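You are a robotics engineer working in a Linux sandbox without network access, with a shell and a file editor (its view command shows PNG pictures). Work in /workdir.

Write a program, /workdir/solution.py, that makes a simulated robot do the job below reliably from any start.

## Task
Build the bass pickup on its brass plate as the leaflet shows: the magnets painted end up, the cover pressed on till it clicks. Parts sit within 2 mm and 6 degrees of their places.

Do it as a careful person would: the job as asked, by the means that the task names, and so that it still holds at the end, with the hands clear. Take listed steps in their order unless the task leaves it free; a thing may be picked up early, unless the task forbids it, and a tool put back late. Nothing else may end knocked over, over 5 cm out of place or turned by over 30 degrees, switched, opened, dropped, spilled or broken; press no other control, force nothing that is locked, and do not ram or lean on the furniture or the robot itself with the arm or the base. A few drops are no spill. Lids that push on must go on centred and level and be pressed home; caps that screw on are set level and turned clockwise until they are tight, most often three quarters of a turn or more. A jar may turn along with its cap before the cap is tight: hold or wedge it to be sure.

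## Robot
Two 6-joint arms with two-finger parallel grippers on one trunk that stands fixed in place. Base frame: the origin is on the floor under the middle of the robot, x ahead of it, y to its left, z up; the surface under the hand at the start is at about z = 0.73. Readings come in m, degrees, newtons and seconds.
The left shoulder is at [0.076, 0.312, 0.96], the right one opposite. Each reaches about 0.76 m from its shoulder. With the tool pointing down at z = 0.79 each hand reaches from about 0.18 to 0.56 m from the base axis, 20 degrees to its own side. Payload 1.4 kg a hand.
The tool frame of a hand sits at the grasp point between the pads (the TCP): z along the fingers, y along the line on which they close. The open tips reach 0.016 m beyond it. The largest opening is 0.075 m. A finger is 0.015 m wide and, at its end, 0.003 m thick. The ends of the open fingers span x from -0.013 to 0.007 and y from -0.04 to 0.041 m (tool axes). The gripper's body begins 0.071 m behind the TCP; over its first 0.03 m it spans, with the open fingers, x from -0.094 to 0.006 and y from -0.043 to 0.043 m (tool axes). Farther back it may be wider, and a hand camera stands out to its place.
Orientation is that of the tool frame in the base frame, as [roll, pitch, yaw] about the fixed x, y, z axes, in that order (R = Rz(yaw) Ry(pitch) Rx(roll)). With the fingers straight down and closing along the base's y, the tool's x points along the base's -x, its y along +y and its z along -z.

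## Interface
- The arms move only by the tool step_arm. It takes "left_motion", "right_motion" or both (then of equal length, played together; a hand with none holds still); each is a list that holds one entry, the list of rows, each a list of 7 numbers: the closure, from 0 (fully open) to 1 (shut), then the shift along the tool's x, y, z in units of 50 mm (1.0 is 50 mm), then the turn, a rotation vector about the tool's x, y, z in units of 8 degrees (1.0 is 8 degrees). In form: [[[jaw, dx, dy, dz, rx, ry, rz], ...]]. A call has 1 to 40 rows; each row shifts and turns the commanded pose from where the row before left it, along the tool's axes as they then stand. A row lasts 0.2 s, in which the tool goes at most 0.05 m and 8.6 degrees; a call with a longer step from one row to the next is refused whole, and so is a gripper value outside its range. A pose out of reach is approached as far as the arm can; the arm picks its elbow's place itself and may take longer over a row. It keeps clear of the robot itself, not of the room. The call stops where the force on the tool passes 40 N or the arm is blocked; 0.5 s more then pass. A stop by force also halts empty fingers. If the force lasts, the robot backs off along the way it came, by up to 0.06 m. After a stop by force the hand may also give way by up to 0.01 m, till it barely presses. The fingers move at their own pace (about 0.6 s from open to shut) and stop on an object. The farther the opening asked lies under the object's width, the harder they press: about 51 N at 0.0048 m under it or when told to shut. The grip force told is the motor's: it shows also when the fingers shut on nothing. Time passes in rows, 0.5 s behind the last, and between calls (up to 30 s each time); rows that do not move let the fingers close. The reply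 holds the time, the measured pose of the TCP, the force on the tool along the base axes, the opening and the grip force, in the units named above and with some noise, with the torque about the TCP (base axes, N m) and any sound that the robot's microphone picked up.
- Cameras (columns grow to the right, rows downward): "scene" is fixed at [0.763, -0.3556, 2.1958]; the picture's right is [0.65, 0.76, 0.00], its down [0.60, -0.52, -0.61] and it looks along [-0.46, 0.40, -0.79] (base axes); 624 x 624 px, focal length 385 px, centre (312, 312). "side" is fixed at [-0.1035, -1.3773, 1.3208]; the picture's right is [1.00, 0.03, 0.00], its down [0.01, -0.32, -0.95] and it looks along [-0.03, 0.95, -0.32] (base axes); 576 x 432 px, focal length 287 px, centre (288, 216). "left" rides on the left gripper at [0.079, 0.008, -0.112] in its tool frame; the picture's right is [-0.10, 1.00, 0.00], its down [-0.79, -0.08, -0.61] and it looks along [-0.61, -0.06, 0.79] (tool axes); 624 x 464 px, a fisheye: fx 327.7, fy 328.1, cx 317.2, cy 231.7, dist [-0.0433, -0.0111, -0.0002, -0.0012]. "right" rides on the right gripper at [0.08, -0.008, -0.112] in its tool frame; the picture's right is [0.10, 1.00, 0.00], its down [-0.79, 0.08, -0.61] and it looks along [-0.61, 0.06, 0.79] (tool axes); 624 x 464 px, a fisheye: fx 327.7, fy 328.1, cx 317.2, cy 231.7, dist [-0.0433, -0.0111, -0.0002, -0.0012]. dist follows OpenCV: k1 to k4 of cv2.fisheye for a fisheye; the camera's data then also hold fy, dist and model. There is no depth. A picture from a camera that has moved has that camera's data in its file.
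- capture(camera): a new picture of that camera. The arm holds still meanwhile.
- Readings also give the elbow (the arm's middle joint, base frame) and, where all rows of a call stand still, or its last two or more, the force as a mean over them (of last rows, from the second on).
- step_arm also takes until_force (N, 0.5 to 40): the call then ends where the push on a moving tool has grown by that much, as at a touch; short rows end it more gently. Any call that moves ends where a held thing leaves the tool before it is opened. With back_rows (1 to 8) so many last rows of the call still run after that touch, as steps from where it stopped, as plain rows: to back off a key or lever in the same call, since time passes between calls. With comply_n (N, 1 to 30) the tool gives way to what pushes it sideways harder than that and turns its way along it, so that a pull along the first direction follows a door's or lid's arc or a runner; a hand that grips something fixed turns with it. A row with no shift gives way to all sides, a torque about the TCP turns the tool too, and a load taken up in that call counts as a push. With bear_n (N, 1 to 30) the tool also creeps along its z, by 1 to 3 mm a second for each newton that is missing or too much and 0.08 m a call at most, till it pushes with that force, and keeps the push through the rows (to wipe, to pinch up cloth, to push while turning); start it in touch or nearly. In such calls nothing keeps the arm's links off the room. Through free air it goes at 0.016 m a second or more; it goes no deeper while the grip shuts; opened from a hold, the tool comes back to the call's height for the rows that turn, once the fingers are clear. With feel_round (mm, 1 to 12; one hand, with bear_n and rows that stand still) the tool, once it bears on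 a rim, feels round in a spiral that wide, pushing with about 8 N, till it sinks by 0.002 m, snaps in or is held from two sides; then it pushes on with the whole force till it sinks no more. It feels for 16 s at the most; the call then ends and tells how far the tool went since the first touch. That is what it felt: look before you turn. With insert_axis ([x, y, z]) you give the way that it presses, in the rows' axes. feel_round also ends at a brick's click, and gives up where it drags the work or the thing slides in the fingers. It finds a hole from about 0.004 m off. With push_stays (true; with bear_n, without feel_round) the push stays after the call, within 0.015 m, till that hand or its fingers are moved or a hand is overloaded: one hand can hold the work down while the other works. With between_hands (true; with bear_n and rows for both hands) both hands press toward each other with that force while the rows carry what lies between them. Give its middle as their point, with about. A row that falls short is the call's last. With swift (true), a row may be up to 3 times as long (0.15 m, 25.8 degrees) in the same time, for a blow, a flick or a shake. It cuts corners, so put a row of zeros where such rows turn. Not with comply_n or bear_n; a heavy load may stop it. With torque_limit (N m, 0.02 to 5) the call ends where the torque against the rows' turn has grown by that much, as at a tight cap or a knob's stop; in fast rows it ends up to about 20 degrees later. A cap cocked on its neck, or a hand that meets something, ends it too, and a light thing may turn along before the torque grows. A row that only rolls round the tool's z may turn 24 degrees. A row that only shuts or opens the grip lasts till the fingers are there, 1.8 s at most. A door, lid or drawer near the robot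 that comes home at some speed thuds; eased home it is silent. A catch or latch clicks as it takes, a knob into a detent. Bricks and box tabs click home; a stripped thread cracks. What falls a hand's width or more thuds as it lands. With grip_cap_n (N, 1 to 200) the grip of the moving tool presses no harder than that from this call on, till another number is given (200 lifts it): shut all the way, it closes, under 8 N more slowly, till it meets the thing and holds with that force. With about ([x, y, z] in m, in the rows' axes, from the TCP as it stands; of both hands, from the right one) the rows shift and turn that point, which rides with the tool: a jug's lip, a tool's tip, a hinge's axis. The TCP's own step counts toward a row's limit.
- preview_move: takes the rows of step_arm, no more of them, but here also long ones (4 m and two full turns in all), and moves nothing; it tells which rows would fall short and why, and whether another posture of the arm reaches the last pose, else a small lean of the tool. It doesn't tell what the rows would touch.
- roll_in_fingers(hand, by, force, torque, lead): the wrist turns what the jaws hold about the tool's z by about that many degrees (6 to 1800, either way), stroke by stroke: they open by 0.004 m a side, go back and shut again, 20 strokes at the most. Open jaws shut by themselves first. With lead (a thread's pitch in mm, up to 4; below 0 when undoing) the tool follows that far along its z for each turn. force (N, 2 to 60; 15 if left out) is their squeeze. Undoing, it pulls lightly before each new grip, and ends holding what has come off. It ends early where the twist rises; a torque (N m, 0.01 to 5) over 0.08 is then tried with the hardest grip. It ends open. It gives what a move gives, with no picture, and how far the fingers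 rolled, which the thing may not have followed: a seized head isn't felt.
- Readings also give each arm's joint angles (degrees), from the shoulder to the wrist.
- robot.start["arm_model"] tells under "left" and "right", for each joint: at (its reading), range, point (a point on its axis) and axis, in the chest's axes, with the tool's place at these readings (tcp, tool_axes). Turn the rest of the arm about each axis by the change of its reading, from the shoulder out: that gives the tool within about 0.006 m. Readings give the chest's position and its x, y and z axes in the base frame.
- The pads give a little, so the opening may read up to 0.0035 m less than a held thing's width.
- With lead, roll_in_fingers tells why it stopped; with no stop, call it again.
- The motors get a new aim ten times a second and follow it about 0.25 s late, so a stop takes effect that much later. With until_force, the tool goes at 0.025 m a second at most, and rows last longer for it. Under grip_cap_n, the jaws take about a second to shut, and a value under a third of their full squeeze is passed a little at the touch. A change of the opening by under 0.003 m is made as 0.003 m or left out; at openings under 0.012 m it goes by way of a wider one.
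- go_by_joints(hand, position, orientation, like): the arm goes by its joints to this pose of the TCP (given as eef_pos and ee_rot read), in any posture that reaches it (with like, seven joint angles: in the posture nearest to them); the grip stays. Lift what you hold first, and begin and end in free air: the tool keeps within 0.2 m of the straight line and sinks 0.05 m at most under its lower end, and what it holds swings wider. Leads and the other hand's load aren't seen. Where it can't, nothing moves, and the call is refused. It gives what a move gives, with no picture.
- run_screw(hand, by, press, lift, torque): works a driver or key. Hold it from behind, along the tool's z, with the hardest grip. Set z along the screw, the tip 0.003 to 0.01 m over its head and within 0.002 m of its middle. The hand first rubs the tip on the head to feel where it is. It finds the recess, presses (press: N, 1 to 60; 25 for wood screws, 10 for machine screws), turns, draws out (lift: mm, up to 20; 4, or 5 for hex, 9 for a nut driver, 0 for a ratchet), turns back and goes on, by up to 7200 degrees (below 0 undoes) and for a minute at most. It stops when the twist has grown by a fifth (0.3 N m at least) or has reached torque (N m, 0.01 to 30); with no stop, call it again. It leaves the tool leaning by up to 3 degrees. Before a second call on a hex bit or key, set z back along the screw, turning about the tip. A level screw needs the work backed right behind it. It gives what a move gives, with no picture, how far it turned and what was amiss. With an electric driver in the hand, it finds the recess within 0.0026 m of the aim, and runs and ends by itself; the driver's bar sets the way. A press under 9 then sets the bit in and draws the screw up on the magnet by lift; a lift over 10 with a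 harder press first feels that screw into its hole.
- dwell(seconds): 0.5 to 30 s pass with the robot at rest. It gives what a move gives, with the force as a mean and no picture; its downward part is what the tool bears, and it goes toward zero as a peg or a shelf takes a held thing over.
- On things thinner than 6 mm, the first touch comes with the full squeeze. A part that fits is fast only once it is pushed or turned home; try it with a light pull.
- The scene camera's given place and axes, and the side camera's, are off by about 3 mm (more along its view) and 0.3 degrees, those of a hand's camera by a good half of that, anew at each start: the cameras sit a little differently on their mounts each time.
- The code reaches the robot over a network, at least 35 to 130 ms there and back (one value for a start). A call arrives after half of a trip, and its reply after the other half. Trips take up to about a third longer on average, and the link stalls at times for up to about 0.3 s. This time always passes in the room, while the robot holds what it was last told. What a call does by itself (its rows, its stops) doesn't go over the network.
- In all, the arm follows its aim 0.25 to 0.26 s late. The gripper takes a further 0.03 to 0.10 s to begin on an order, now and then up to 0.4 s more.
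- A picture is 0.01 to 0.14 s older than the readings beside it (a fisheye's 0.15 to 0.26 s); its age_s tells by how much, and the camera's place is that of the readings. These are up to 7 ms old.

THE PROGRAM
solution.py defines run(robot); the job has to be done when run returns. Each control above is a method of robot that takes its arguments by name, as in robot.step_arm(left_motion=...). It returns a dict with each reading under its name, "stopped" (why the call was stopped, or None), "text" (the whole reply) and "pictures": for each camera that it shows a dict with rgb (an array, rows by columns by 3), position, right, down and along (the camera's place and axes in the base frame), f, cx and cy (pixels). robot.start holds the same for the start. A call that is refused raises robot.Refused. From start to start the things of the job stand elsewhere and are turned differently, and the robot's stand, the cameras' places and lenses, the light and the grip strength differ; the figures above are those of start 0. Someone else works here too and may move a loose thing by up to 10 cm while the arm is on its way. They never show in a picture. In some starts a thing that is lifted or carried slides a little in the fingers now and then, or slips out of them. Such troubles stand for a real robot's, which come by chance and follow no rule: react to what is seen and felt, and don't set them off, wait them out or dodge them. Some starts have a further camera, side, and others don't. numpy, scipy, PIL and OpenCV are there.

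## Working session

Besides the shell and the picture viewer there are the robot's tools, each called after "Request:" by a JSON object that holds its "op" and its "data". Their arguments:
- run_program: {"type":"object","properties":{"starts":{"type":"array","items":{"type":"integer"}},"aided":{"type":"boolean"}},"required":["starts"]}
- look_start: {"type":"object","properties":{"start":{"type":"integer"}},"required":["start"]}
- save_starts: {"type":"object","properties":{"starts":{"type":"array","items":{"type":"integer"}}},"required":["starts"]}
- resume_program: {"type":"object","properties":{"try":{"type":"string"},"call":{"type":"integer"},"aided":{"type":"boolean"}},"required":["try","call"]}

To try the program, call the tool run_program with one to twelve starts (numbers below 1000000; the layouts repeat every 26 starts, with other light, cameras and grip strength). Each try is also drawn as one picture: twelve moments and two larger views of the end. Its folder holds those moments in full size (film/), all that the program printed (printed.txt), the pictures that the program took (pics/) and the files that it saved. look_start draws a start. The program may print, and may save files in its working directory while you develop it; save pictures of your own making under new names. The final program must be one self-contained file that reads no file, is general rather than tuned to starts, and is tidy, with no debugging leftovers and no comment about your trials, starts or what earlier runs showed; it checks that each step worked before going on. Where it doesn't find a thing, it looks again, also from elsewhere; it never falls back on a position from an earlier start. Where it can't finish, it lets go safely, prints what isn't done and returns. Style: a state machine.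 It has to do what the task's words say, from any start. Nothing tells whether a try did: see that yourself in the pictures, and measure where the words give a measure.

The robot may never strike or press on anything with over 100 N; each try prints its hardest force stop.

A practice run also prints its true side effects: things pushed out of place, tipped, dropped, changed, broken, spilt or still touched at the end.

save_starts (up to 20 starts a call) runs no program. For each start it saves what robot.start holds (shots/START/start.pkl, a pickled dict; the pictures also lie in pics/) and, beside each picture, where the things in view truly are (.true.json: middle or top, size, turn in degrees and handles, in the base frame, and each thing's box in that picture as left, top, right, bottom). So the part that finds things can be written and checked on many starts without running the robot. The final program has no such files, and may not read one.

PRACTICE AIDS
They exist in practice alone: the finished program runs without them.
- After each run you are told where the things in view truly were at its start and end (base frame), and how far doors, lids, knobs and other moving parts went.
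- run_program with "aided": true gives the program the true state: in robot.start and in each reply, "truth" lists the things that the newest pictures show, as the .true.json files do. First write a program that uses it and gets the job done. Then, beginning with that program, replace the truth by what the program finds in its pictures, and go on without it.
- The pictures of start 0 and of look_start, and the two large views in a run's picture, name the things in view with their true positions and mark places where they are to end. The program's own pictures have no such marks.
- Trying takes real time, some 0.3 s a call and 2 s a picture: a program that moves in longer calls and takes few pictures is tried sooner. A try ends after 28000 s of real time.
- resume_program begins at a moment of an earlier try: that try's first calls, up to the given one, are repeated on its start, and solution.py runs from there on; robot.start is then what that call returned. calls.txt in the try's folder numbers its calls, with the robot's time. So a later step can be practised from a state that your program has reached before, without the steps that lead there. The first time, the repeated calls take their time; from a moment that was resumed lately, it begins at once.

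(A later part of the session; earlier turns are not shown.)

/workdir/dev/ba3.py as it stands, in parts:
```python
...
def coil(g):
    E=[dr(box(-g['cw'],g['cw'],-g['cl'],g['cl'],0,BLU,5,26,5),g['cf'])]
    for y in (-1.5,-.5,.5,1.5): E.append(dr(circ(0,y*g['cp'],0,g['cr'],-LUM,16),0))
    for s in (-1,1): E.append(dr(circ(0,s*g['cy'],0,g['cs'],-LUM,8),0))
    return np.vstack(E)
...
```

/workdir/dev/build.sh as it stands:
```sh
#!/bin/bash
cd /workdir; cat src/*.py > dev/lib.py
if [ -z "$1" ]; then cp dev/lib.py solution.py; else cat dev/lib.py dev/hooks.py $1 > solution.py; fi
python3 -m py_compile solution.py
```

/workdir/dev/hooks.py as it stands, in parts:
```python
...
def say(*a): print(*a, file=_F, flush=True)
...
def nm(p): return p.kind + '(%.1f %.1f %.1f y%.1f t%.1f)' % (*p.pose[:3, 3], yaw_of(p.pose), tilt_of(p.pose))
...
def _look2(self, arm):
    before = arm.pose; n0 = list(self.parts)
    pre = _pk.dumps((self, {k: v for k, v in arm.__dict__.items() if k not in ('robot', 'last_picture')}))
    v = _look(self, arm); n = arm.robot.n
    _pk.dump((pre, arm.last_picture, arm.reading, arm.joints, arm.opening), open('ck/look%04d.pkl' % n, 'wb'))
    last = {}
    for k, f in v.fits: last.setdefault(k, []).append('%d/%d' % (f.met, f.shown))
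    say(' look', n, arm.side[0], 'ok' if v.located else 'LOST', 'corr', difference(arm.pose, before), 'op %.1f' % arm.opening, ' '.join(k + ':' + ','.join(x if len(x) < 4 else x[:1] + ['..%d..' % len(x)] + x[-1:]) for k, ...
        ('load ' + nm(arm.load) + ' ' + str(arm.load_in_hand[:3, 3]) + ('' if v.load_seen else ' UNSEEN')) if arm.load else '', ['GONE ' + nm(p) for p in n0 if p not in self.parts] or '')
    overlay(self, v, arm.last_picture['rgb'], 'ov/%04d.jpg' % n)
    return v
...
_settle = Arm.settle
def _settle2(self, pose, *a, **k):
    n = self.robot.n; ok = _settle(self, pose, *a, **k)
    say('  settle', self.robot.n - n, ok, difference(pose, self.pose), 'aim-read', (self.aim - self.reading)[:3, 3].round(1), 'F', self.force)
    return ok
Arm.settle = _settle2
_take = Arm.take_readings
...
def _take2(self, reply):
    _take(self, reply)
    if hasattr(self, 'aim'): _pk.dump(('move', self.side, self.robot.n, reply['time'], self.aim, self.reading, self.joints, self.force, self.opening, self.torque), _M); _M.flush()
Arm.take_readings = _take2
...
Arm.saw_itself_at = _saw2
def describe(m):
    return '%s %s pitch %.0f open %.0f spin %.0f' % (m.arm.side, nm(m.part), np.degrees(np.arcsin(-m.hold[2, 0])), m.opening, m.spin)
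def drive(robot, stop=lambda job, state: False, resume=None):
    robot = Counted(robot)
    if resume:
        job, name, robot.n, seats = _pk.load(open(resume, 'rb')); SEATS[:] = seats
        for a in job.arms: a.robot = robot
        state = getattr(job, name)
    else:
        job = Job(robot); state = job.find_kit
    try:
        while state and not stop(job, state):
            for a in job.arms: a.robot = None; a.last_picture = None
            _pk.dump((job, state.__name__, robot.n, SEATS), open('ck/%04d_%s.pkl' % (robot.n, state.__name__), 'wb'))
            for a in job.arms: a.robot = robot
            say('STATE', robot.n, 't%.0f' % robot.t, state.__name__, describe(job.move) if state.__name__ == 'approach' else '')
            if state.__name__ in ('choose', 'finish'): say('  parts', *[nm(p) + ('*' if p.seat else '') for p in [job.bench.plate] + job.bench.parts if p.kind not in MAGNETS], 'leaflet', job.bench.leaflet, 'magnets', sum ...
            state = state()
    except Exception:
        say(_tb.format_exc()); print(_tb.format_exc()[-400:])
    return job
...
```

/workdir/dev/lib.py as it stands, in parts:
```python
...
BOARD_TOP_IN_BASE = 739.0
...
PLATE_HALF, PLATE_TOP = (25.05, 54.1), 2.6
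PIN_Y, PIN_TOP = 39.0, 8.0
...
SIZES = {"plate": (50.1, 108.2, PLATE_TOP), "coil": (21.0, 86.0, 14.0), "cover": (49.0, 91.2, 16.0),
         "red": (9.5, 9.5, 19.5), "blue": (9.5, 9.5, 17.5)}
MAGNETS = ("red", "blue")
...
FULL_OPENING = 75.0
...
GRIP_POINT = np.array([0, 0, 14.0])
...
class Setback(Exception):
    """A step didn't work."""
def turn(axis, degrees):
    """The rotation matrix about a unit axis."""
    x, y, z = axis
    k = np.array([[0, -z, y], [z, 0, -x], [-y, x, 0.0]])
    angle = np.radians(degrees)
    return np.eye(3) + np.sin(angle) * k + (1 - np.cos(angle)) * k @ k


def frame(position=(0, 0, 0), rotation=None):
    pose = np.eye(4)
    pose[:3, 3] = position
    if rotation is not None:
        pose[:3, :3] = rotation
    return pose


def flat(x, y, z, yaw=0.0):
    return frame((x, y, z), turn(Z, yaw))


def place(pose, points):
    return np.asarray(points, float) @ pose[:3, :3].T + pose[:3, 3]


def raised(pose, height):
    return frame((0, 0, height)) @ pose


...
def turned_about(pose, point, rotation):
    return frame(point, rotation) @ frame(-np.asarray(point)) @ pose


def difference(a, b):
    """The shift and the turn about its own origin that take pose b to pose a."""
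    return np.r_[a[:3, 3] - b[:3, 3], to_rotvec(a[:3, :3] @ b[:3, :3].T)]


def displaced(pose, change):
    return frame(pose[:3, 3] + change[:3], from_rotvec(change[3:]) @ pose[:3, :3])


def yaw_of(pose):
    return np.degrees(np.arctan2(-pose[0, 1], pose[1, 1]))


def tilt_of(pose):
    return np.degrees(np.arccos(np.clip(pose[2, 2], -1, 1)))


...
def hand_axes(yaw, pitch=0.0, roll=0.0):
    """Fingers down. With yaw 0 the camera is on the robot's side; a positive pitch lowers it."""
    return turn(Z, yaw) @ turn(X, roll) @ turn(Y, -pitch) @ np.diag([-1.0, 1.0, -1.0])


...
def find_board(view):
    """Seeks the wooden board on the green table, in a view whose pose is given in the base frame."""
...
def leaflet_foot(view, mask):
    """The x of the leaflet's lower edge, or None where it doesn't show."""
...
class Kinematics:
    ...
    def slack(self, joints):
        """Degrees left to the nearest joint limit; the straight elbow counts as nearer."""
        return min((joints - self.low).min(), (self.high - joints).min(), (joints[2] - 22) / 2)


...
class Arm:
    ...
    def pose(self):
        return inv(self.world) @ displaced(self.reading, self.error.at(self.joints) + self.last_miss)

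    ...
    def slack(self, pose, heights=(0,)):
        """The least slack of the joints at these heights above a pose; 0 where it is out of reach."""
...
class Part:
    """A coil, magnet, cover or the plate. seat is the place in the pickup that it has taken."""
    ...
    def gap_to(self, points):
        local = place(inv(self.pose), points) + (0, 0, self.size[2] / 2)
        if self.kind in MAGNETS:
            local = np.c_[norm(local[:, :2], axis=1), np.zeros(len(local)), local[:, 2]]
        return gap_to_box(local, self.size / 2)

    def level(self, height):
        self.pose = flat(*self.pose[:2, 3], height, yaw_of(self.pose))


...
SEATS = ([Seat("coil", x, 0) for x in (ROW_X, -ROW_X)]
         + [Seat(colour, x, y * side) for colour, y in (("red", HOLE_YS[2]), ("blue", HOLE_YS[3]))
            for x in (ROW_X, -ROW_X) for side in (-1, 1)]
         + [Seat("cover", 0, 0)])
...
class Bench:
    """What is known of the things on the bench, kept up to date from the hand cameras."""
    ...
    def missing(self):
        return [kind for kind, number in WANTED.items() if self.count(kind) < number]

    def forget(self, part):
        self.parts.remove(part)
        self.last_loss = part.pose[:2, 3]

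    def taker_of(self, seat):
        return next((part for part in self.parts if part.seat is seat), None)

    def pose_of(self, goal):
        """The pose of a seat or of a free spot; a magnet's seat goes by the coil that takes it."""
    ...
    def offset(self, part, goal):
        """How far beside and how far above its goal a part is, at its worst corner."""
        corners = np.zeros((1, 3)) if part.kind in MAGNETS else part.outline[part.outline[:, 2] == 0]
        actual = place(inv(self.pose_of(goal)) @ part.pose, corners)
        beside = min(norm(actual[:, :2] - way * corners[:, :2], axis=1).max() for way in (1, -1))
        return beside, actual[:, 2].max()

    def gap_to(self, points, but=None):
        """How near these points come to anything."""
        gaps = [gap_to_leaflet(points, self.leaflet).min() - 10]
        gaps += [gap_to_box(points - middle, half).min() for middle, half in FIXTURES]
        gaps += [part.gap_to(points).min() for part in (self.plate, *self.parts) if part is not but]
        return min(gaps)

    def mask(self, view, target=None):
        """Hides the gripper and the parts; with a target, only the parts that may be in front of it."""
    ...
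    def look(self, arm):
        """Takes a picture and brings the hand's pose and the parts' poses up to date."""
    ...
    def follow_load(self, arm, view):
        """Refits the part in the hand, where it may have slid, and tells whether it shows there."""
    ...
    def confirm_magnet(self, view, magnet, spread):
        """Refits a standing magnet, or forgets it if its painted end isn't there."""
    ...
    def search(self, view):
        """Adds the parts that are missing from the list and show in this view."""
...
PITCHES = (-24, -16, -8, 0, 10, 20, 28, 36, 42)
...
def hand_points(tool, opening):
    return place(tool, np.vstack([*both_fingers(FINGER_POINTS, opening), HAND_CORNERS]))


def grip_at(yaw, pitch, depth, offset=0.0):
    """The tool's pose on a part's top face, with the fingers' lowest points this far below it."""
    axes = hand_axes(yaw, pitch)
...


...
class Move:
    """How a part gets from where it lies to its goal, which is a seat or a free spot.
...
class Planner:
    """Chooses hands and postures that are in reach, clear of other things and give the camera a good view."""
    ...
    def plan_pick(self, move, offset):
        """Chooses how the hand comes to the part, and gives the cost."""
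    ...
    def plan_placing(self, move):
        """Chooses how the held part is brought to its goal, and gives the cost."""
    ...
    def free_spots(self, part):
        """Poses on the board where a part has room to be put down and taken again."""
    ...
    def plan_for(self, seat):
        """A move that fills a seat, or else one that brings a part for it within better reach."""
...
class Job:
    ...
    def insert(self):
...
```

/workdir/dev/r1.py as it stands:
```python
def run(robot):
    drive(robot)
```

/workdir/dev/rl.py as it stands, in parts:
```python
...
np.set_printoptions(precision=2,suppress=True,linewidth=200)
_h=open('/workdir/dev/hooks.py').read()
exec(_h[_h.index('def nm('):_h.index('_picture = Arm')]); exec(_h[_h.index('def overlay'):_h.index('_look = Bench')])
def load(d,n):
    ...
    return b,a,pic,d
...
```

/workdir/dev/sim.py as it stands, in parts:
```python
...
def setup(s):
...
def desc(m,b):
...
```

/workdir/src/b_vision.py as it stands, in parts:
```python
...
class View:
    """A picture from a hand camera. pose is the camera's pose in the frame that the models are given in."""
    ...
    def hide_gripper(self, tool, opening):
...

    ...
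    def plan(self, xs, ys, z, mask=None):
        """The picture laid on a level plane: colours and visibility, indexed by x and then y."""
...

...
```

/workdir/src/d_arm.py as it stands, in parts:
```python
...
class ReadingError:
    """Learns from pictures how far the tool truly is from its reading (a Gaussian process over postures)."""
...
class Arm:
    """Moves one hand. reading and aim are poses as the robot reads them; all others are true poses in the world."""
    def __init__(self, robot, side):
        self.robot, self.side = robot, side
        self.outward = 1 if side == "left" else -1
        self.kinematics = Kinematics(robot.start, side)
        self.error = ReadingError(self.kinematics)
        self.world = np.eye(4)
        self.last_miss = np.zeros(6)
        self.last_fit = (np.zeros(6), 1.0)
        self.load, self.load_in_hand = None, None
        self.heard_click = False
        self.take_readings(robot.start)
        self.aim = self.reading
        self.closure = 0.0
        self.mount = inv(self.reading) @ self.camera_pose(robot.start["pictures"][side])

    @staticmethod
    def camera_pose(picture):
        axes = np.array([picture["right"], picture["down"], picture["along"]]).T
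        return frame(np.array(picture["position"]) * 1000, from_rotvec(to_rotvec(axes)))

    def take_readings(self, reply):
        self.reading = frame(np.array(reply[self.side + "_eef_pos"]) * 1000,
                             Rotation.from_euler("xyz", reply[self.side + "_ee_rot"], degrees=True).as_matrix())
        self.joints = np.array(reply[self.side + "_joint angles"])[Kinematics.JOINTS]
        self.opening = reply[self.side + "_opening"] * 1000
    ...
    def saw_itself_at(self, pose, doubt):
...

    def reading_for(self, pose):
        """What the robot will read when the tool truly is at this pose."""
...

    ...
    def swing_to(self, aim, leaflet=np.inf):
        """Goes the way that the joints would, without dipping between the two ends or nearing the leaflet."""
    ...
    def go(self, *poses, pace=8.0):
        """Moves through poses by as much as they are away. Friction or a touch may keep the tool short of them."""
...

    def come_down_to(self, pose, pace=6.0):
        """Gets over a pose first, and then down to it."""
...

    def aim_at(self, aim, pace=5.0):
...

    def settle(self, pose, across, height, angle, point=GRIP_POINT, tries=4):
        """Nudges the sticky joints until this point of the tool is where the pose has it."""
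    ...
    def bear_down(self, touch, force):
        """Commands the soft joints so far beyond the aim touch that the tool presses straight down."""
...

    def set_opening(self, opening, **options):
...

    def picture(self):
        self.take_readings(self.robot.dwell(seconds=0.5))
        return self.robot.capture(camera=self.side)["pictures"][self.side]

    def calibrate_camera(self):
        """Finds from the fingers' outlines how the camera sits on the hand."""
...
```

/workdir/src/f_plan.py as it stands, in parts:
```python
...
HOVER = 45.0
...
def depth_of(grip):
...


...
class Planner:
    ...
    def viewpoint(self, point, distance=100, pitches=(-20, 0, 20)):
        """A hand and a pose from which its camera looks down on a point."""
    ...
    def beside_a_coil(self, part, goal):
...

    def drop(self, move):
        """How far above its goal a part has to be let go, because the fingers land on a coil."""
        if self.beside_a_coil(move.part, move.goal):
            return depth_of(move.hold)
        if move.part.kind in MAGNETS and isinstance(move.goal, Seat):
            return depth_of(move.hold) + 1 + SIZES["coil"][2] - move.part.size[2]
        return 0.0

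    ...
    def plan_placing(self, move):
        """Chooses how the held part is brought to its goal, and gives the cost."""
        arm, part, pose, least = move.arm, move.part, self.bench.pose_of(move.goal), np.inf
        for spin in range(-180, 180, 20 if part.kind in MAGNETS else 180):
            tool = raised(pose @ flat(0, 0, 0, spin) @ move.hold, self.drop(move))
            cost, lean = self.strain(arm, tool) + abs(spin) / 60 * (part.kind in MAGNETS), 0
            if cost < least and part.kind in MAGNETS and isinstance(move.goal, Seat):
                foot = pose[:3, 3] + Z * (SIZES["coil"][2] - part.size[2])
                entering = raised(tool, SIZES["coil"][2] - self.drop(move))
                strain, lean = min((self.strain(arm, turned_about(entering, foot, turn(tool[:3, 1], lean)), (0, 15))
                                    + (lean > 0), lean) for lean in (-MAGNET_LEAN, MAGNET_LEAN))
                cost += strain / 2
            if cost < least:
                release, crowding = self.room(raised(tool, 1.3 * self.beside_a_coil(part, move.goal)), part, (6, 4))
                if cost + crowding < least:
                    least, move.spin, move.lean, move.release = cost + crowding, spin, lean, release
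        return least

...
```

Request:
{"op": "look_start", "data": {"start": 7}}

```text
time: 0.0
left_eef_pos: [0.2701, 0.5783, 0.9527]
left_ee_rot: [179.3, -0.2, -179.9]
left_force: [0.3, 0.2, 0.0]
left_wrist_torque: [-0.01, 0.03, 0.03]
left_opening: 0.075
left_finger_force: 0.0
left_joint angles: [-47.3, 23.0, 0.0, 83.0, 73.5, 90.7, -47.3]
left_elbow: [0.1439, 0.3909, 1.203]
right_eef_pos: [0.3691, -0.4591, 0.9496]
right_ee_rot: [-179.2, 0.1, 179.8]
right_force: [-0.1, 1.1, 0.0]
right_wrist_torque: [0.01, -0.01, -0.04]
right_opening: 0.075
right_finger_force: 0.0
right_joint angles: [-24.0, 25.5, 0.0, 80.2, 73.9, 90.7, -23.8]
right_elbow: [0.182, -0.354, 1.198]
chest position: [-0.0, 0.0, 0.9599]
chest axes: [[1.0, 0.0, 0.0], [0.0, 1.0, 0.0], [0.0, 0.0, 1.0]]
pictures: runs/014_start7/pics/000_scene.png, runs/014_start7/pics/000_right.png, runs/014_start7/pics/000_left.png, runs/014_start7/pics/000_side.png
```

```bash
cd /workdir && cat > /tmp/t.py <<'EOF'
import sys; sys.path.insert(0,'/workdir/dev')
from sim import *
arms,b,c=setup(7); P=Planner(arms,b)
m=P.plan_for(SEATS[0]); print(m.part.pose[:3,3]); m.part.pose=b.pose_of(SEATS[0]); m.part.seat=SEATS[0]
p=[p for p in b.parts if p.kind=='coil' and not p.seat][0]
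for spot in P.free_spots(p):
    print(spot[:3,3],yaw_of(spot),desc(P.plan(p,spot)[1],b),desc(P.plan(Part('coil',spot),SEATS[1])[1],b))
for arm in arms:
  for pitch in PITCHES:
    m=Move(arm,p,SEATS[1],pitch,grip_at(90,pitch,3)); print(arm.side,pitch,P.plan_placing(m),[arm.slack(raised(b.pose_of(SEATS[1])@flat(0,0,0,s)@m.hold,3),(0,45)) for s in (0,180)])
EOF
python3 /tmp/t.py
```

```text
[  10. -135.   14.]
[   0. -130.   14.] -0.0 NONE lp42s10/23
[  45. -130.   14.] -0.0 NONE lp-24r12s4/17
[  45. -130.   14.] 45.0 NONE lp42s19/23
[  45. -130.   14.] -45.0 NONE NONE
[  45. -130.   14.] 90.0 NONE lp42s13/23
[   0. -160.   14.] -0.0 NONE lp42r6s14/23
[-62.   0.  14.] -0.0 NONE lp-24s15/17
[62.  0. 14.] -0.0 NONE lp-24r12s15/17
[-68. 130.  14.] -0.0 NONE lp-24s34/17
[ 68. 130.  14.] -0.0 NONE lp-24r12s12/17
right -24 inf [0.0, 0.0]
right -16 inf [0.0, 0.0]
right -8 inf [0.0, 0.0]
right 0 inf [0.0, 0.0]
right 10 inf [0.0, 0.0]
right 20 inf [0.0, 0.0]
right 28 inf [0.0, 0.0]
right 36 inf [0.0, 0.0]
right 42 inf [0.0, 0.0]
left -24 17.15396347607131 [np.float64(16.666340777969154), 0.0]
left -16 17.97410598882608 [np.float64(14.662197983589621), 0.0]
left -8 19.211734228189414 [np.float64(12.410199679790225), 0.0]
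left 0 21.283759401064472 [np.float64(9.871752853111573), 0.0]
left 10 22.644877484621546 [np.float64(6.213438260303718), np.float64(8.582840607157536)]
left 20 17.185105091968595 [0.0, np.float64(15.775661224395485)]
left 28 15.951397047920775 [0.0, np.float64(19.186194542836837)]
left 36 15.236528069851117 [0.0, np.float64(21.772185209944375)]
left 42 14.87576180991109 [0.0, np.float64(23.27592480612899)]
```

```bash
cd /workdir && cat > /tmp/t.py <<'EOF'
import sys; sys.path.insert(0,'/workdir/dev')
from sim import *
arms,b,c=setup(7); P=Planner(arms,b)
m=P.plan_for(SEATS[0]); print(m.part.pose[:3,3]); m.part.pose=b.pose_of(SEATS[0]); m.part.seat=SEATS[0]
p=[p for p in b.parts if p.kind=='coil' and not p.seat][0]
spot=flat(0,-130,14)
for arm in arms:
  for pitch in PITCHES:
    m=Move(arm,p,spot,pitch,grip_at(90,pitch,9)); print(arm.side,pitch,P.plan_placing(m),P.plan_pick(m,0),[arm.slack(spot@flat(0,0,0,s)@m.hold,(0,45)) for s in (0,180)],[b.gap_to(hand_points(spot@flat(0,0,0,s)@m.hold,27),but=p) for s in (0,180)])
EOF
python3 /tmp/t.py
```

```text
[  10. -135.   14.]
right -24 18.236753342416947 inf [0.0, np.float64(8.5934622018232)] [np.float64(5.0), np.float64(5.0)]
right -16 20.53402469700341 inf [0.0, np.float64(7.176677390381371)] [np.float64(5.0), np.float64(5.0)]
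right -8 25.230260983756644 inf [0.0, np.float64(5.367611333367151)] [np.float64(5.0), np.float64(5.0)]
right 0 inf inf [0.0, 0.0] [np.float64(5.0), np.float64(5.0)]
right 10 inf inf [0.0, 0.0] [np.float64(5.034729635533388), np.float64(5.034729635533388)]
right 20 inf inf [0.0, 0.0] [np.float64(5.068404028665135), np.float64(5.068404028665135)]
right 28 19.672947044740674 inf [np.float64(7.632166576620278), 0.0] [np.float64(5.093894312557179), np.float64(5.093894312557179)]
right 36 13.702218416765174 inf [np.float64(14.007617980598752), 0.0] [np.float64(5.117557050458494), np.float64(5.117557050458494)]
right 42 12.397285410039517 inf [np.float64(17.126239472550274), 0.0] [np.float64(5.133826121271774), np.float64(5.133826121271774)]
left -24 54.938250977479996 inf [np.float64(2.0687550330811177), 0.0] [np.float64(5.0), np.float64(5.0)]
left -16 inf inf [0.0, 0.0] [np.float64(5.0), np.float64(5.0)]
left -8 inf inf [0.0, 0.0] [np.float64(5.0), np.float64(5.0)]
left 0 inf inf [0.0, 0.0] [np.float64(5.0), np.float64(5.0)]
left 10 inf inf [0.0, 0.0] [np.float64(5.034729635533388), np.float64(5.034729635533388)]
left 20 inf inf [0.0, 0.0] [np.float64(5.068404028665135), np.float64(5.068404028665135)]
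left 28 inf inf [0.0, 0.0] [np.float64(5.093894312557179), np.float64(5.093894312557179)]
left 36 inf inf [0.0, np.float64(-1.1126102027365459)] [np.float64(5.117557050458494), np.float64(5.117557050458494)]
left 42 16.105959689865102 inf [0.0, np.float64(10.473762063463951)] [np.float64(5.133826121271774), np.float64(5.133826121271774)]
```

```bash
cd /workdir && ls runs/007_start7 runs/007_start7/* | head -40; cat runs/007_start7/log.txt 2>/dev/null | head -20; grep -h -A8 '"wound coil"' shots/7/pics/*scene*.true.json | head -40; python3 - <<'EOF'
import json,glob
for s in range(26):
    T={}
    for f in glob.glob(f'/workdir/shots/{s}/pics/*.true.json'):
        for t in json.load(open(f))['things']: T[(t['name'],tuple(t['centre']))]=t
    print(s,[(t['name'][-5:],[round(x*1000) for x in t['centre']],t['yaw'],t['tilt']) for t in T.values() if 'coil' in t['name'] or 'cover' in t['name']])
EOF
```

```text
runs/007_start7/calls.txt
runs/007_start7/film.png
runs/007_start7/log.pkl
runs/007_start7/printed.txt
runs/007_start7/solution.py

runs/007_start7:
calls.txt
film
film.png
log.pkl
pics
printed.txt
solution.py

runs/007_start7/film:
00_0s.png
01_0s.png
02_7s.png
03_7s.png
04_12s.png
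05_12s.png
06_18s.png
07_18s.png
08_24s.png
09_24s.png
10_29s.png
11_29s.png

runs/007_start7/pics:
000_left.json
000_left.png
000_right.json
000_right.png
000_scene.json
000_scene.png
000_side.json
000_side.png
003_right.json
003_right.png
{"time_s": 0.0, "things": [{"name": "wound coil", "centre": [0.656, -0.1, 0.742], "size": [0.086, 0.021, 0.014], "yaw": -109.0, "tilt": 35, "foot_top_z": [0.73, 0.754], "box": [475, 439, 500, 461]}, {"name": "wound coil", "centre": [0.56, -0.035, 0.746], "size": [0.086, 0.021, 0.014], "yaw": -95.0, "tilt": 0, "foot_top_z": [0.739, 0.753], "box": [448, 415, 465, 436]}, {"name": "blue pole magnet", "centre": [0.574, 0.247, 0.748], "size": [0.01, 0.01, 0.018], "yaw": -90.0, "tilt": 0, "foot_top_z": [0.739, 0.757]}, {"name": "red pole magnet", "centre": [0.574, 0.279, 0.749], "size": [0.01, 0.01, 0.02], "yaw": -90.0, "tilt": 0, "foot_top_z": [0.739, 0.759]}, {"name": "red pole magnet", "centre": [0.526, 0.215, 0.749], "size": [0.01, 0.01, 0.02], "yaw": -90.0, "tilt": 0, "foot_top_z": [0.739, 0.759]}, {"name": "blue pole magnet", "centre": [0.526, 0.279, 0.748], "size": [0.01, 0.01, 0.018], "yaw": -90.0, "tilt": 0, "foot_top_z": [0.739, 0.757]}, {"name": "blue pole magnet", "centre": [0.574, 0.215, 0.748], "size": [0.01, 0.01, 0.018], "yaw": -90.0, "tilt": 0, "foot_top_z": [0.739, 0.757]}, {"name": "red pole magnet", "centre": [0.574, 0.183, 0.749], "size": [0.01, 0.01, 0.02], "yaw": -90.0, "tilt": 0, "foot_top_z": [0.739, 0.759]}, {"name": "red pole magnet", "centre": [0.526, 0.247, 0.749], "size": [0.01, 0.01, 0.02], "yaw": -90.0, "tilt": 0, "foot_top_z": [0.739, 0.759]}, {"name": "blue pole magnet", "centre": [0.526, 0.183, 0.748], "size": [0.01, 0.01, 0.018], "yaw": -90.0, "tilt": 0, "foot_top_z": [0.739, 0.757]}, {"name": "black pickup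 cover", "centre": [0.498, -0.035, 0.747], "size": [0.091, 0.049, 0.016], "yaw": -87.0, "tilt": 0, "foot_top_z": [0.739, 0.755], "box": [422, 406, 447, 432]}, {"name": "yellow band t-shirt", "centre": [0.655, 0.564, 0.765], "corners": [[0.755, 0.536, 0.736], [0.718, 0.666, 0.737], [0.57, 0.602, 0.74], [0.587, 0.455, 0.734]], "top_z": 0.858, "own_corners": [[0.65, 0.483, 0.732], [0.632, 0.559, 0.731], [0.753, 0.58, 0.731], [0.582, 0.503, 0.733]], "lies_open": 0.17, "neck": [0.708, 0.656, 0.732], "box": [495, 310, 559, 358]}, {"name": "orange cloth", "centre": [0.719, -0.314, 0.749], "corners": [[0.814, -0.291, 0.738], [0.801, -0.254, 0.731], [0.625, -0.348, 0.731], [0.696, -0.393, 0.731]], "top_z": 0.79, "own_corners": [[0.625, -0.348, 0.731], [0.696, -0.393, 0.731], [0.746, -0.279, 0.753], [0.67, -0.287, 0.731]], "lies_open": 0.22, "box": [451, 489, 544, 537]}, {"name": "orange pick tin", "centre": [0.5, -0.36, 0.552], "size": [0.059, 0.041, 0.017], "yaw": -95.0, "tilt": 0, "foot_top_z": [0.544, 0.561], "box": [380, 558, 396, 567]}]}
0 [(' coil', [458, 86, 746], -101.0, 0), (' coil', [461, -276, 744], -76.0, 9), ('cover', [542, -277, 744], 177.0, 12)]
1 [(' coil', [604, -110, 744], -164.0, 10), (' coil', [483, -239, 737], 26.0, 0), ('cover', [488, -121, 747], -64.0, 0)]
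2 [(' coil', [561, -39, 746], -87.0, 0), (' coil', [488, -227, 746], 103.0, 0), ('cover', [415, -253, 744], -79.0, 9)]
3 [(' coil', [604, -34, 744], -42.0, 11), (' coil', [517, -292, 746], 84.0, 0), ('cover', [417, -268, 747], 28.0, 0)]
4 [(' coil', [390, 149, 743], -54.0, 11), (' coil', [447, -171, 743], 163.0, 16), ('cover', [448, -85, 747], -87.0, 0)]
5 [(' coil', [592, 227, 746], 174.0, 0), (' coil', [510, -35, 746], -95.0, 0), ('cover', [420, -44, 747], -157.0, 0)]
6 [(' coil', [627, 47, 746], 138.0, 0), (' coil', [560, -85, 746], -95.0, 0), ('cover', [445, -169, 743], -75.0, 11)]
7 [(' coil', [656, -100, 742], -109.0, 35), (' coil', [560, -35, 746], -95.0, 0), ('cover', [498, -35, 747], -87.0, 0)]
8 [(' coil', [585, -218, 746], 69.0, 0), (' coil', [510, -185, 746], -95.0, 0), ('cover', [398, -262, 744], 71.0, 7)]
9 [(' coil', [586, -285, 746], -61.0, 0), (' coil', [510, -235, 746], -95.0, 0), ('cover', [448, -235, 747], -87.0, 0)]
10 [(' coil', [569, -282, 746], -20.0, 0), (' coil', [448, -323, 741], -3.0, 29), ('cover', [448, -235, 747], -87.0, 0)]
11 [(' coil', [449, 131, 744], -108.0, 19), (' coil', [588, -166, 746], 70.0, 0), ('cover', [482, -197, 747], 105.0, 0)]
12 [(' coil', [560, 84, 746], -84.0, 0), (' coil', [531, -70, 746], -156.0, 0), ('cover', [448, -85, 747], -87.0, 0)]
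13 [(' coil', [583, -145, 746], -98.0, 0), (' coil', [426, -234, 746], 104.0, 0), ('cover', [449, -334, 743], 168.0, 9)]
14 [(' coil', [659, -155, 744], 27.0, 10), (' coil', [408, -86, 737], 74.0, 0), ('cover', [552, -183, 743], -9.0, 10)]
15 [(' coil', [462, 134, 746], 3.0, 0), (' coil', [560, -135, 746], -95.0, 0), ('cover', [472, -177, 747], -134.0, 0)]
16 [(' coil', [642, 195, 746], 88.0, 0), (' coil', [597, -221, 743], 17.0, 16), ('cover', [468, -150, 747], 97.0, 0)]
17 [(' coil', [655, 57, 744], -52.0, 12), (' coil', [522, -127, 746], 141.0, 0), ('cover', [562, -233, 744], -22.0, 8)]
18 [(' coil', [602, -45, 744], -114.0, 16), (' coil', [542, -193, 746], -75.0, 0), ('cover', [442, -227, 745], -90.0, 8)]
19 [(' coil', [604, -138, 744], 136.0, 11), (' coil', [501, -211, 746], -44.0, 0), ('cover', [407, -271, 744], -95.0, 7)]
20 [(' coil', [456, 86, 746], 53.0, 0), (' coil', [536, -272, 742], -4.0, 33), ('cover', [498, -185, 747], -87.0, 0)]
21 [(' coil', [578, -104, 746], 87.0, 0), (' coil', [510, -235, 746], -95.0, 0), ('cover', [419, -303, 746], 68.0, 9)]
22 [(' coil', [638, -33, 746], 45.0, 0), (' coil', [517, -114, 746], 86.0, 0), ('cover', [498, -223, 745], -77.0, 8)]
23 [(' coil', [591, -173, 741], 11.0, 27), (' coil', [460, -174, 737], 178.0, 0), ('cover', [464, -79, 747], 0.0, 0)]
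24 [(' coil', [588, 99, 746], -156.0, 0), (' coil', [519, -96, 746], -140.0, 0), ('cover', [419, -114, 747], 3.0, 0)]
25 [(' coil', [594, -33, 746], -52.0, 0), (' coil', [510, -135, 746], -95.0, 0), ('cover', [414, -175, 747], -58.0, 0)]
```

```bash
cd /workdir && cat > /tmp/t.py <<'EOF'
import sys; sys.path.insert(0,'/workdir/dev')
from sim import *
arms,b,c=setup(7); P=Planner(arms,b)
p=[p for p in b.parts if p.kind=='coil'][0]
p.pose=frame((106,-200,3),turn(Z,-19)@turn(Y,35))@frame((0,0,7))
arm=arms[0]
for pitch in (28,36,42,48,54,60):
  for off in (0,-16,-28):
      r=[]
      for roll in (-28,-24,-18,-12,0):
       for dy in (0,-15):
            hold=grip_at(90+dy,pitch,9,off); pick=turned_about(hold,(0,0,-4.5),turn(Y,roll))
            s=arm.slack(p.pose@pick,(0,)); s2=arm.slack(p.pose@pick,(0,45))
            if s>1: r.append((dy,roll,round(s),round(s2),round(float(b.gap_to(hand_points(p.pose@pick,35),but=p)),1)))
      if r: print(arm.side,pitch,off,r)
EOF
python3 /tmp/t.py
```

```text
right 42 -28 [(-15, -28, 2, -1, 7.4)]
right 48 0 [(-15, -28, 7, 7, 2.8)]
right 48 -16 [(-15, -28, 11, 11, 2.8), (-15, -24, 3, 3, 4.1)]
right 48 -28 [(-15, -28, 13, 13, 7.4), (-15, -24, 6, 6, 6.1)]
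right 54 0 [(-15, -28, 15, 15, 2.8), (-15, -24, 10, 10, 4.1)]
right 54 -16 [(-15, -28, 17, 17, 2.8), (-15, -24, 13, 13, 4.1), (-15, -18, 3, 3, 4.3)]
right 54 -28 [(-15, -28, 18, 18, 7.3), (-15, -24, 14, 14, 6.1), (-15, -18, 6, 6, 4.3)]
right 60 0 [(0, -28, 2, 2, -7.6), (-15, -28, 20, 20, -2.1), (-15, -24, 17, 17, -0.9), (-15, -18, 11, 11, 1.0)]
right 60 -16 [(0, -28, 6, 6, -7.6), (-15, -28, 22, 22, -2.1), (-15, -24, 19, 19, -0.9), (-15, -18, 13, 13, 1.0), (-15, -12, 5, 5, 2.5)]
right 60 -28 [(0, -28, 8, 8, -7.6), (-15, -28, 23, 23, -2.1), (-15, -24, 20, 20, -0.9), (-15, -18, 15, 15, 1.0), (-15, -12, 7, 7, 2.5)]
```

```bash
cd /workdir && cat > src/g_job.py <<'EOF'
CARRY_HEIGHT = 32.0
SQUEEZES = {"coil": 30, "cover": 22, "red": 40, "blue": 40}
PRESS_FORCES = {"coil": (7,), "cover": (12, 20, 27, 34), "red": (3,), "blue": (3,)}
OVERVIEWS = [(430, 110, 940, 15), (400, 40, 960, 25), (440, 200, 950, 10), (380, 150, 980, 30)]
SEARCH_POINTS = [(0, -190), (90, -170), (-90, -170), (90, 0), (90, 150), (-90, 150), (-90, 0), (0, 130), (0, 0),
                 (0, -290), (0, 270), (-170, -200), (-170, 0), (-170, 200), (130, -280), (130, 260)]
PATIENCE = 8


def between_pads(in_hand, hold):
    """The nearest pose of a part in the hand that the flat pads allow."""
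    across = in_hand[:3, :3] @ hold[:3, 1]
    squared = displaced(in_hand, np.r_[0, 0, 0, np.degrees(np.cross(across, Y))])
    squared[1, 3] = 0
    return squared


class Job:
    """The state machine. Each state is a method that returns the next state; a Setback leads to recover."""

    def __init__(self, robot):
        self.robot = robot
        self.arms = [Arm(robot, side) for side in ("right", "left")]
        self.bench = Bench()
        self.planner = Planner(self.arms, self.bench)
        self.working = self.move = self.proud = self.trouble = None
        self.board_known = self.inspected = self.clicked = False
        self.setbacks = self.most_seated = 0

    def run(self):
        state = self.get_ready
        while state:
            state = self.step(state)

    def step(self, state):
        try:
            return state()
        except (Setback, self.robot.Refused, np.linalg.LinAlgError) as trouble:
            self.trouble = trouble
            self.setbacks += 1
            if state == self.finish:
                return self.report
            return self.recover if self.setbacks <= PATIENCE else self.finish

    # Moves that several states share.

    def use(self, arm):
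        if self.working not in (None, arm):
            self.park(self.working)
        self.working = arm

    def rise(self, arm, height=CARRY_HEIGHT):
        """Lifts the hand and its load to this height, drawing in where straight up is out of reach."""
        points = hand_points(arm.pose, arm.opening)
        if arm.load:
            points = np.vstack([points, place(arm.pose @ arm.load_in_hand, arm.load.outline)])
        lift = height - points[:, 2].min()
        if lift > 3:
            outward = place(inv(arm.world), arm.kinematics.points[0]) - arm.pose[:3, 3]
            outward = outward * (-1, -1, 0) / norm(outward[:2])
            poses = [frame(lift * (Z + slant * outward)) @ arm.pose for slant in (0, -0.4, 0.4, -1)]
            arm.go(next((pose for pose in poses if arm.slack(pose) > 1), poses[0]), pace=10)

    def park(self, arm):
        self.rise(arm, 40)
        arm.swing_to(frame((280, arm.outward * 340, 890), hand_axes(0, -10)), self.bench.leaflet)
        self.working = None

    def travel(self, arm, pose):
        self.use(arm)
        self.rise(arm)
        arm.swing_to(arm.reading_for(pose), self.bench.leaflet)

    def look_from(self, arm, pose):
        self.travel(arm, pose)
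        arm.set_opening(FULL_OPENING)
        return self.bench.look(arm)

    def look_at_pickup(self, arm):
        """A look that has to show where the hand is."""
        if not (self.bench.look(arm).located or self.bench.look(arm).located):
            self.board_known = False
            raise Setback("the board isn't where it was")
        if arm.load and not arm.grips(arm.load):
            raise Setback(f"the {arm.load.kind} part slipped out")

    def held_at(self, height, lean=0.0, ahead=0.0, aside=(0, 0)):
        """The tool's pose with the load this high above its goal, tipped about its foot and shifted the way it leans."""
        move = self.move
        goal = frame((*aside, height)) @ self.bench.pose_of(move.goal) @ flat(0, 0, 0, move.spin)
        tool = goal @ inv(move.arm.load_in_hand)
        forward = np.sign(move.lean) * np.cross(tool[:3, 1], Z)
        return frame(ahead * forward) @ turned_about(tool, goal[:3, 3] - move.part.size[2] * Z, turn(tool[:3, 1], lean))

    def line_up(self, height, within, **stance):
        """Brings the load's foot to hang a little above this height, judged by the camera."""
        arm = self.move.arm
        arm.come_down_to(self.held_at(height + 4, **stance))
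        for gap in (3, 2.5, 2):
            self.look_at_pickup(arm)
            pivot = frame(place(arm.load_in_hand, (0, 0, -arm.load.size[2])))
            miss = difference(self.held_at(height + gap, **stance) @ pivot, arm.pose @ pivot)
            if norm(miss[:2]) < within and abs(miss[2]) < 1.8 and norm(miss[3:]) < 1.2 * within:
                return
            arm.settle(self.held_at(height + gap, **stance), 0.7 * within, 1.2, 0.8 * within, pivot[:3, 3])

    # The states.

    def get_ready(self):
        for arm in self.arms:
            arm.swing_to(frame((280, arm.outward * 340, 890), hand_axes(0, -10)))
        for arm in self.arms:
            if not arm.calibrate_camera():
                arm.swing_to(frame((380, arm.outward * 240, 900), hand_axes(0, 0)))
                arm.calibrate_camera()
        return self.find_kit

    def find_kit(self):
        """Finds the board with each hand's camera, and whatever else shows from there."""
        world = None
        for arm in self.arms:
            self.use(arm)
            for x, y, z, pitch in OVERVIEWS:
                arm.swing_to(frame((x, arm.outward * y, z), hand_axes(0, pitch)), self.bench.leaflet)
                view = View(arm.picture(), arm.reading @ arm.mount)
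                view.hide_gripper(arm.reading, arm.opening)
                fit = find_board(view)
                if fit:
                    break
            else:
                raise Setback("the kit's board doesn't show")
            world = flat(*fit.pose[:2, 3], BOARD_TOP_IN_BASE, yaw_of(fit.pose)) if world is None else world
            view.pose = inv(fit.pose) @ view.pose
            arm.start_afresh(world)
            arm.saw_itself_at(view.pose @ inv(arm.mount), 1.0)
            self.bench.search(view)
            self.bench.leaflet = min(self.bench.leaflet, leaflet_foot(view, self.bench.mask(view)) or np.inf)
        self.board_known = True
        return self.choose

    def survey(self):
        """Looks for missing parts, first where one was last seen."""
        last = self.bench.last_loss
        points = SEARCH_POINTS if last is None else [last] + sorted(SEARCH_POINTS, key=lambda p: norm(p - last))
        for x, y in points:
            arm, pose = self.planner.viewpoint(np.array([x, y, 10.0]))
            if arm:
                view = self.look_from(arm, pose)
                if view.located:
                    self.bench.search(view)
            if not self.bench.missing():
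                return self.choose
        self.setbacks += 2
        raise Setback("not found: " + ", ".join(self.bench.missing()))

    def choose(self):
        """Picks the next step of the leaflet."""
        if not self.board_known:
            return self.find_kit
        if self.bench.missing():
            return self.survey
        if self.proud:
            return self.press
        free = [seat for seat in SEATS if not self.bench.taker_of(seat)]
        if len(SEATS) - len(free) > self.most_seated:
            self.most_seated, self.setbacks, self.planner.failures = len(SEATS) - len(free), 0, []
        if not free:
            return self.finish
        if free[0].kind == "cover" and not self.inspected:
            return self.inspect
        self.move = self.planner.plan_for(free[0])
        if not self.move:
            for part in [part for part in self.bench.parts if part.kind == free[0].kind and not part.seat]:
                self.bench.forget(part)
            raise Setback(f"no way to take the {free[0].kind} part")
        return self.approach

    def approach(self):
        """Comes down over the part, and plans anew if it doesn't lie as expected."""
        move = self.move
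        arm, part, planned = move.arm, move.part, move.part.pose
        self.travel(arm, raised(part.pose @ move.pick, HOVER))
        arm.set_opening(move.opening)
        for last in (False, True):
            view = self.bench.look(arm)
            if part.kind in MAGNETS and view.located:
                self.bench.confirm_magnet(view, part, (1.5, 1.5, 0.01))
            change = difference(part.pose, planned)
            if part not in self.bench.parts or norm(change[:3]) > 6 or norm(change[3:]) > 6:
                self.setbacks += 0.5
                self.bench.search(view)
                return self.choose if self.setbacks <= PATIENCE else self.finish
            if not last:
                arm.come_down_to(raised(part.pose @ move.pick, depth_of(move.hold) + 8), pace=8)
        return self.grasp

    def grasp(self):
        move = self.move
        arm, part, depth = move.arm, move.part, depth_of(move.hold)
        leeway = min(0.3 * depth, 1.8)
        arm.settle(raised(part.pose @ move.pick, depth + 3), 1.2, 2.5, 1.0, tries=3)
        arm.go(part.pose @ move.pick, pace=4)
        for _ in range(4):
            arm.settle(part.pose @ move.pick, 0.8, 0.5 * leeway, 0.8)
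            self.bench.look(arm)
            miss = difference(arm.pose @ frame(GRIP_POINT), part.pose @ move.pick @ frame(GRIP_POINT))
            if part not in self.bench.parts or norm(miss[:3]) > 7:
                raise Setback(f"the {part.kind} part isn't between the fingers")
            if norm(miss[:2]) < 1.6 and abs(miss[2]) < 0.7 * leeway:
                break
        arm.set_opening(0, grip_cap_n=SQUEEZES[part.kind])
        view = self.bench.look(arm)
        in_hand = between_pads(inv(arm.pose) @ part.pose, move.hold)
        if part not in self.bench.parts or not arm.grips(part) or abs(depth_of(inv(in_hand)) - depth) > 1.2 * leeway:
            arm.set_opening(move.opening)
            raise Setback(f"the grip on the {part.kind} part is amiss")
        arm.load, arm.load_in_hand = part, in_hand
        self.bench.follow_load(arm, view)
        arm.go(raised(arm.pose, 12), pace=3)
        return self.carry

    def carry(self):
        move = self.move
        self.rise(move.arm)
        self.bench.look(move.arm)
        if not move.arm.grips(move.part):
            raise Setback(f"the {move.part.kind} part slipped out")
        self.travel(move.arm, self.held_at(CARRY_HEIGHT))
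        self.look_at_pickup(move.arm)
        if not isinstance(move.goal, Seat):
            return self.set_down
        return self.insert_magnet if move.part.kind in MAGNETS else self.lower_into_place

    def set_down(self):
        self.line_up(2, 1.5)
        self.move.arm.go(self.held_at(-2.5), pace=2)
        return self.release

    def lower_into_place(self):
        """Lowers a coil onto its pins or the cover over the coils. Where it catches, it is drawn toward its place."""
        move = self.move
        arm, part = move.arm, move.part
        entry = PIN_TOP - PLATE_TOP if part.kind == "coil" else SIZES["coil"][2]
        if self.planner.beside_a_coil(part, move.goal):
            self.line_up(SIZES["coil"][2], 0.7, aside=(0.08 * move.goal.on_plate[0, 3], 0))
        for _ in range(4):
            self.line_up(entry, 0.55)
            clear, end = arm.aim, self.planner.drop(move, inv(arm.load_in_hand))
            arm.go(self.held_at(end - 2.5), pace=2)
            for drag in (4, 8, 0):
                self.look_at_pickup(arm)
                beside, above = self.bench.offset(part, move.goal)
                if beside < 1.3 and above < 4.6:
                    return self.release
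                if beside > 3.5 or not drag:
                    break
                miss = difference(self.held_at(above), arm.pose)[:2]
                pull = frame((*(miss + drag * miss / norm(miss)), -1))
                arm.go(pull @ arm.pose, raised(self.held_at(above), -3), pace=1.5)
            arm.aim_at(raised(clear, 2))
        raise Setback(f"the {part.kind} doesn't go into place")

    def insert_magnet(self):
        """Dips the tipped magnet's edge into the hole, draws it to the hole's far side, rights it and lowers it."""
        move = self.move
        arm, part, entry, lean = move.arm, move.part, SIZES["coil"][2], move.lean
        for start in (-2.5, -4.0, -1.0, -2.5):
            self.line_up(entry + 1, 1.0, lean=lean, ahead=start)
            clear, end = arm.aim, self.planner.drop(move, inv(arm.load_in_hand))
            arm.go(self.held_at(entry - 4, lean, start), self.held_at(entry - 4, lean, 9), self.held_at(entry - 4.5, 0, 7),
                   self.held_at(end - 1), pace=2.5)
            self.look_at_pickup(arm)
            beside, above = self.bench.offset(part, move.goal)
            if beside < 2.5 and entry - 3.5 < above < entry - 0.5:
                arm.go(self.held_at(end - 2), pace=2)
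                self.look_at_pickup(arm)
                beside, above = self.bench.offset(part, move.goal)
            if beside < 2.5 and above < entry - 3.5:
                return self.release
            arm.go(raised(arm.pose, 16), pace=4)
            arm.aim_at(raised(clear, 3))
        raise Setback(f"a {part.kind} magnet doesn't go into its hole")

    def release(self):
        move = self.move
        arm, part = move.arm, move.part
        arm.set_opening(move.release)
        arm.load = None
        part.pose, part.seen_from = self.bench.pose_of(move.goal).copy(), np.inf
        arm.go(raised(arm.pose, 22), pace=5)
        view = self.bench.look(arm)
        if part.kind in MAGNETS:
            self.bench.confirm_magnet(view, part, (1, 1, 0.01))
        if isinstance(move.goal, Seat):
            self.judge(part, move.goal)
        return self.choose

    def judge(self, part, seat):
        """Takes a part as seated, or as needing a press, if it was seen to be at its seat."""
        if part not in self.bench.parts:
            raise Setback(f"the {part.kind} part doesn't show at its place")
        beside, above = self.bench.offset(part, seat)
        if beside > 2.0 or above > 7.0:
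            raise Setback(f"the {part.kind} part is off its place")
        if above > 1.4 or part.kind == "cover" and not self.clicked:
            self.proud = (part, seat)
        else:
            part.seat = seat
            part.level(self.bench.pose_of(seat)[2, 3])

    def inspect(self):
        """Checks from the side that every magnet is down in its hole, before the cover hides them."""
        arm, pose = self.planner.viewpoint(np.array([0, 0, 18.0]), 60, (20, 10, 30, 0))
        if arm:
            view = self.look_from(arm, pose)
            for magnet in [part for part in self.bench.parts if part.kind in MAGNETS and view.located]:
                seat, magnet.seat = magnet.seat, None
                self.bench.confirm_magnet(view, magnet, (0.3, 0.3, 2))
                self.judge(magnet, seat)
                if self.proud:
                    return self.choose
        self.inspected = True
        return self.choose

    def press(self):
        """Presses a part home with the shut fingertips, and the cover till it clicks."""
        (part, seat), self.proud = self.proud, None
        arm, grip = self.planner.press(part)
        if not arm:
            raise Setback(f"no way to press the {part.kind} part")
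        self.travel(arm, raised(part.pose @ grip, 30))
        arm.set_opening(0, grip_cap_n=10)
        self.look_at_pickup(arm)
        arm.come_down_to(raised(part.pose @ grip, 8))
        self.look_at_pickup(arm)
        arm.settle(raised(part.pose @ grip, 5), 0.8, 1.5, 1)
        clear, arm.heard_click = arm.aim, False
        arm.go(raised(part.pose @ grip, -1), pace=2)
        touch = arm.aim
        for force in PRESS_FORCES[part.kind]:
            arm.bear_down(touch, force)
            self.bench.look(arm)
            if arm.heard_click:
                self.clicked = part.kind == "cover"
                break
        arm.aim_at(touch, pace=8)
        arm.aim_at(raised(clear, 25))
        arm.set_opening(60)
        view = self.bench.look(arm)
        if part.kind in MAGNETS:
            part.level(self.bench.pose_of(seat)[2, 3])
            self.bench.confirm_magnet(view, part, (1, 1, 0.01))
        self.judge(part, seat)
        if self.proud:
            raise Setback(f"the {part.kind} part isn't home")
        return self.choose

    def recover(self):
        """Gets clear after a setback. A part that is still in the hand goes on to its goal or to a free spot."""
        arm, move = self.working, self.move
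        if move and move not in self.planner.failures:
            self.planner.failures.append(move)
        if not (arm and self.board_known):
            return self.choose
        if arm.load and not arm.grips(arm.load):
            self.bench.forget(arm.load)
            self.bench.last_loss, arm.load = arm.pose[:2, 3], None
        self.rise(arm)
        if not arm.load:
            return self.choose
        self.bench.look(arm)
        move.hold = inv(arm.load_in_hand)
        goals = [*self.planner.free_spots(move.part), move.goal]
        for move.goal in goals[::-1] if self.setbacks < 2 else goals:
            if self.planner.plan_placing(move) < np.inf:
                return self.carry
        return self.finish

    def finish(self):
        """Puts down what is still held, and takes the hands away."""
        arm = self.working
        if arm and arm.load:
            outline = place(arm.pose @ arm.load_in_hand, arm.load.outline)
            arm.go(raised(arm.pose, -self.bench.gap_to(outline, but=arm.load)), pace=3)
            arm.set_opening(arm.load.size[0] + 8)
            arm.load = None
        if arm:
            self.park(arm)
        return self.report

    def report(self):
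        undone = [seat.kind for seat in SEATS if not self.bench.taker_of(seat)]
        print(f"Not in place: {', '.join(undone)} ({self.trouble})." if undone else "The pickup is built.")


def run(robot):
    Job(robot).run()
EOF
python3 - <<'EOF'
p='/workdir/src/f_plan.py'; s=open(p).read()
s=s.replace('''    def drop(self, move):
        """How far above its goal a part has to be let go, because the fingers land on a coil."""
        if self.beside_a_coil(move.part, move.goal):
            return depth_of(move.hold)
        if move.part.kind in MAGNETS and isinstance(move.goal, Seat):
            return depth_of(move.hold) + 1 + SIZES["coil"][2] - move.part.size[2]
''','''    def drop(self, move, hold):
        """How far above its goal a part that is held so has to be let go, because the fingers land on a coil."""
        if self.beside_a_coil(move.part, move.goal):
            return depth_of(hold)
        if move.part.kind in MAGNETS and isinstance(move.goal, Seat):
            return depth_of(hold) + 1.5 + SIZES["coil"][2] - move.part.size[2]
''')
s=s.replace('''        arm, part, pose, least = move.arm, move.part, self.bench.pose_of(move.goal), np.inf
''','''        arm, part, pose, least = move.arm, move.part, self.bench.pose_of(move.goal), np.inf
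        drop = self.drop(move, move.hold)
''').replace("self.drop(move))","drop)")
open(p,'w').write(s)
p='/workdir/src/d_arm.py'; s=open(p).read()
s=s.replace('''        self.error = ReadingError(self.kinematics)
        self.world = np.eye(4)
        self.last_miss = np.zeros(6)
        self.last_fit = (np.zeros(6), 1.0)
''','''        self.start_afresh(np.eye(4))
''')
s=s.replace('''    @staticmethod
    def camera_pose''','''    def start_afresh(self, world):
        """Takes this as the world's pose in the base frame, and forgets what was learnt about the readings."""
        self.world, self.error = world, ReadingError(self.kinematics)
        self.last_miss, self.last_fit = np.zeros(6), (np.zeros(6), 1.0)

    @staticmethod
    def camera_pose''')
s=s.replace('''    def picture(self):''','''    def grips(self, part):
        return -3.5 < self.opening - part.size[0] < 1.5

    def picture(self):''')
open(p,'w').write(s)
p='/workdir/dev/hooks.py'; s=open(p).read()
s=s.replace("v.load_seen","v.shows_load").replace(", self.opening, self.torque), _M)",", self.opening, None), _M)")
s=s.replace("n = self.robot.n; ok = _settle(self, pose, *a, **k)\n    say('  settle', self.robot.n - n, ok,","n = self.robot.n; _settle(self, pose, *a, **k)\n    say('  settle', self.robot.n - n,").replace("    return ok\n","")
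s=s.replace("'%s %s pitch %.0f open %.0f spin %.0f' % (m.arm.side, nm(m.part), np.degrees(np.arcsin(-m.hold[2, 0])), m.opening, m.spin)","'%s %s pitch %.0f open %.0f spin %.0f lean %.0f %s' % (m.arm.side, nm(m.part), m.pitch, m.opening, m.spin, m.lean, '' if isinstance(m.goal, Seat) else 'STAGE')")
s=s.replace("for a in job.arms: a.robot = robot\n        state = getattr(job, name)","job.robot = robot\n        for a in job.arms: a.robot = robot\n        state = getattr(job, name)")
s=s.replace("state = job.find_kit","state = job.get_ready")
s=s.replace("            for a in job.arms: a.robot = None; a.last_picture = None\n","            job.robot = None; job.trouble = str(job.trouble)\n            for a in job.arms: a.robot = None; a.last_picture = None\n")
s=s.replace("            for a in job.arms: a.robot = robot\n            say('STATE'","            job.robot = robot\n            for a in job.arms: a.robot = robot\n            say('STATE'")
s=s.replace("describe(job.move) if state.__name__ == 'approach' else '')","describe(job.move) if state.__name__ == 'approach' else ('!! %s %s' % (job.setbacks, job.trouble)) if state.__name__ in ('recover', 'finish') else '')")
s=s.replace("            state = state()\n","            state = job.step(state)\n")
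s=s.replace("def describe(m):","""_offset = Bench.offset
def _offset2(self, part, goal):
    r = _offset(self, part, goal); say('  OFF', part.kind, np.array(r), (part.pose - self.pose_of(goal))[:3, 3], 't%.1f' % tilt_of(part.pose)); return r
Bench.offset = _offset2
_bear = Arm.bear_down
def _bear2(self, touch, force):
    _bear(self, touch, force); say('  BEAR', force, 'F', self.force, 'moved', difference(self.reading, touch), 'click', self.heard_click)
Arm.bear_down = _bear2
def describe(m):""")
open(p,'w').write(s)
EOF
dev/build.sh dev/r1.py && python3 -c "
import pyflakes" 2>&1; python3 dev/sim.py 9
```

```text
Traceback (most recent call last):
  File "<string>", line 2, in <module>
    import pyflakes
ModuleNotFoundError: No module named 'pyflakes'
9 (500, -100) rp-24s11/16 rp-24s29/15 rp-24+s15/20 rp-24+s8/23 rp-24+s15/28 rp36+s21/43 rp-24+s22/24 rp-24+s10/22 rp-24+s11/29 rp-24-s5/23 rp-24s38/16 press:r p-0 y90 insp:r p20 y30 16s
```

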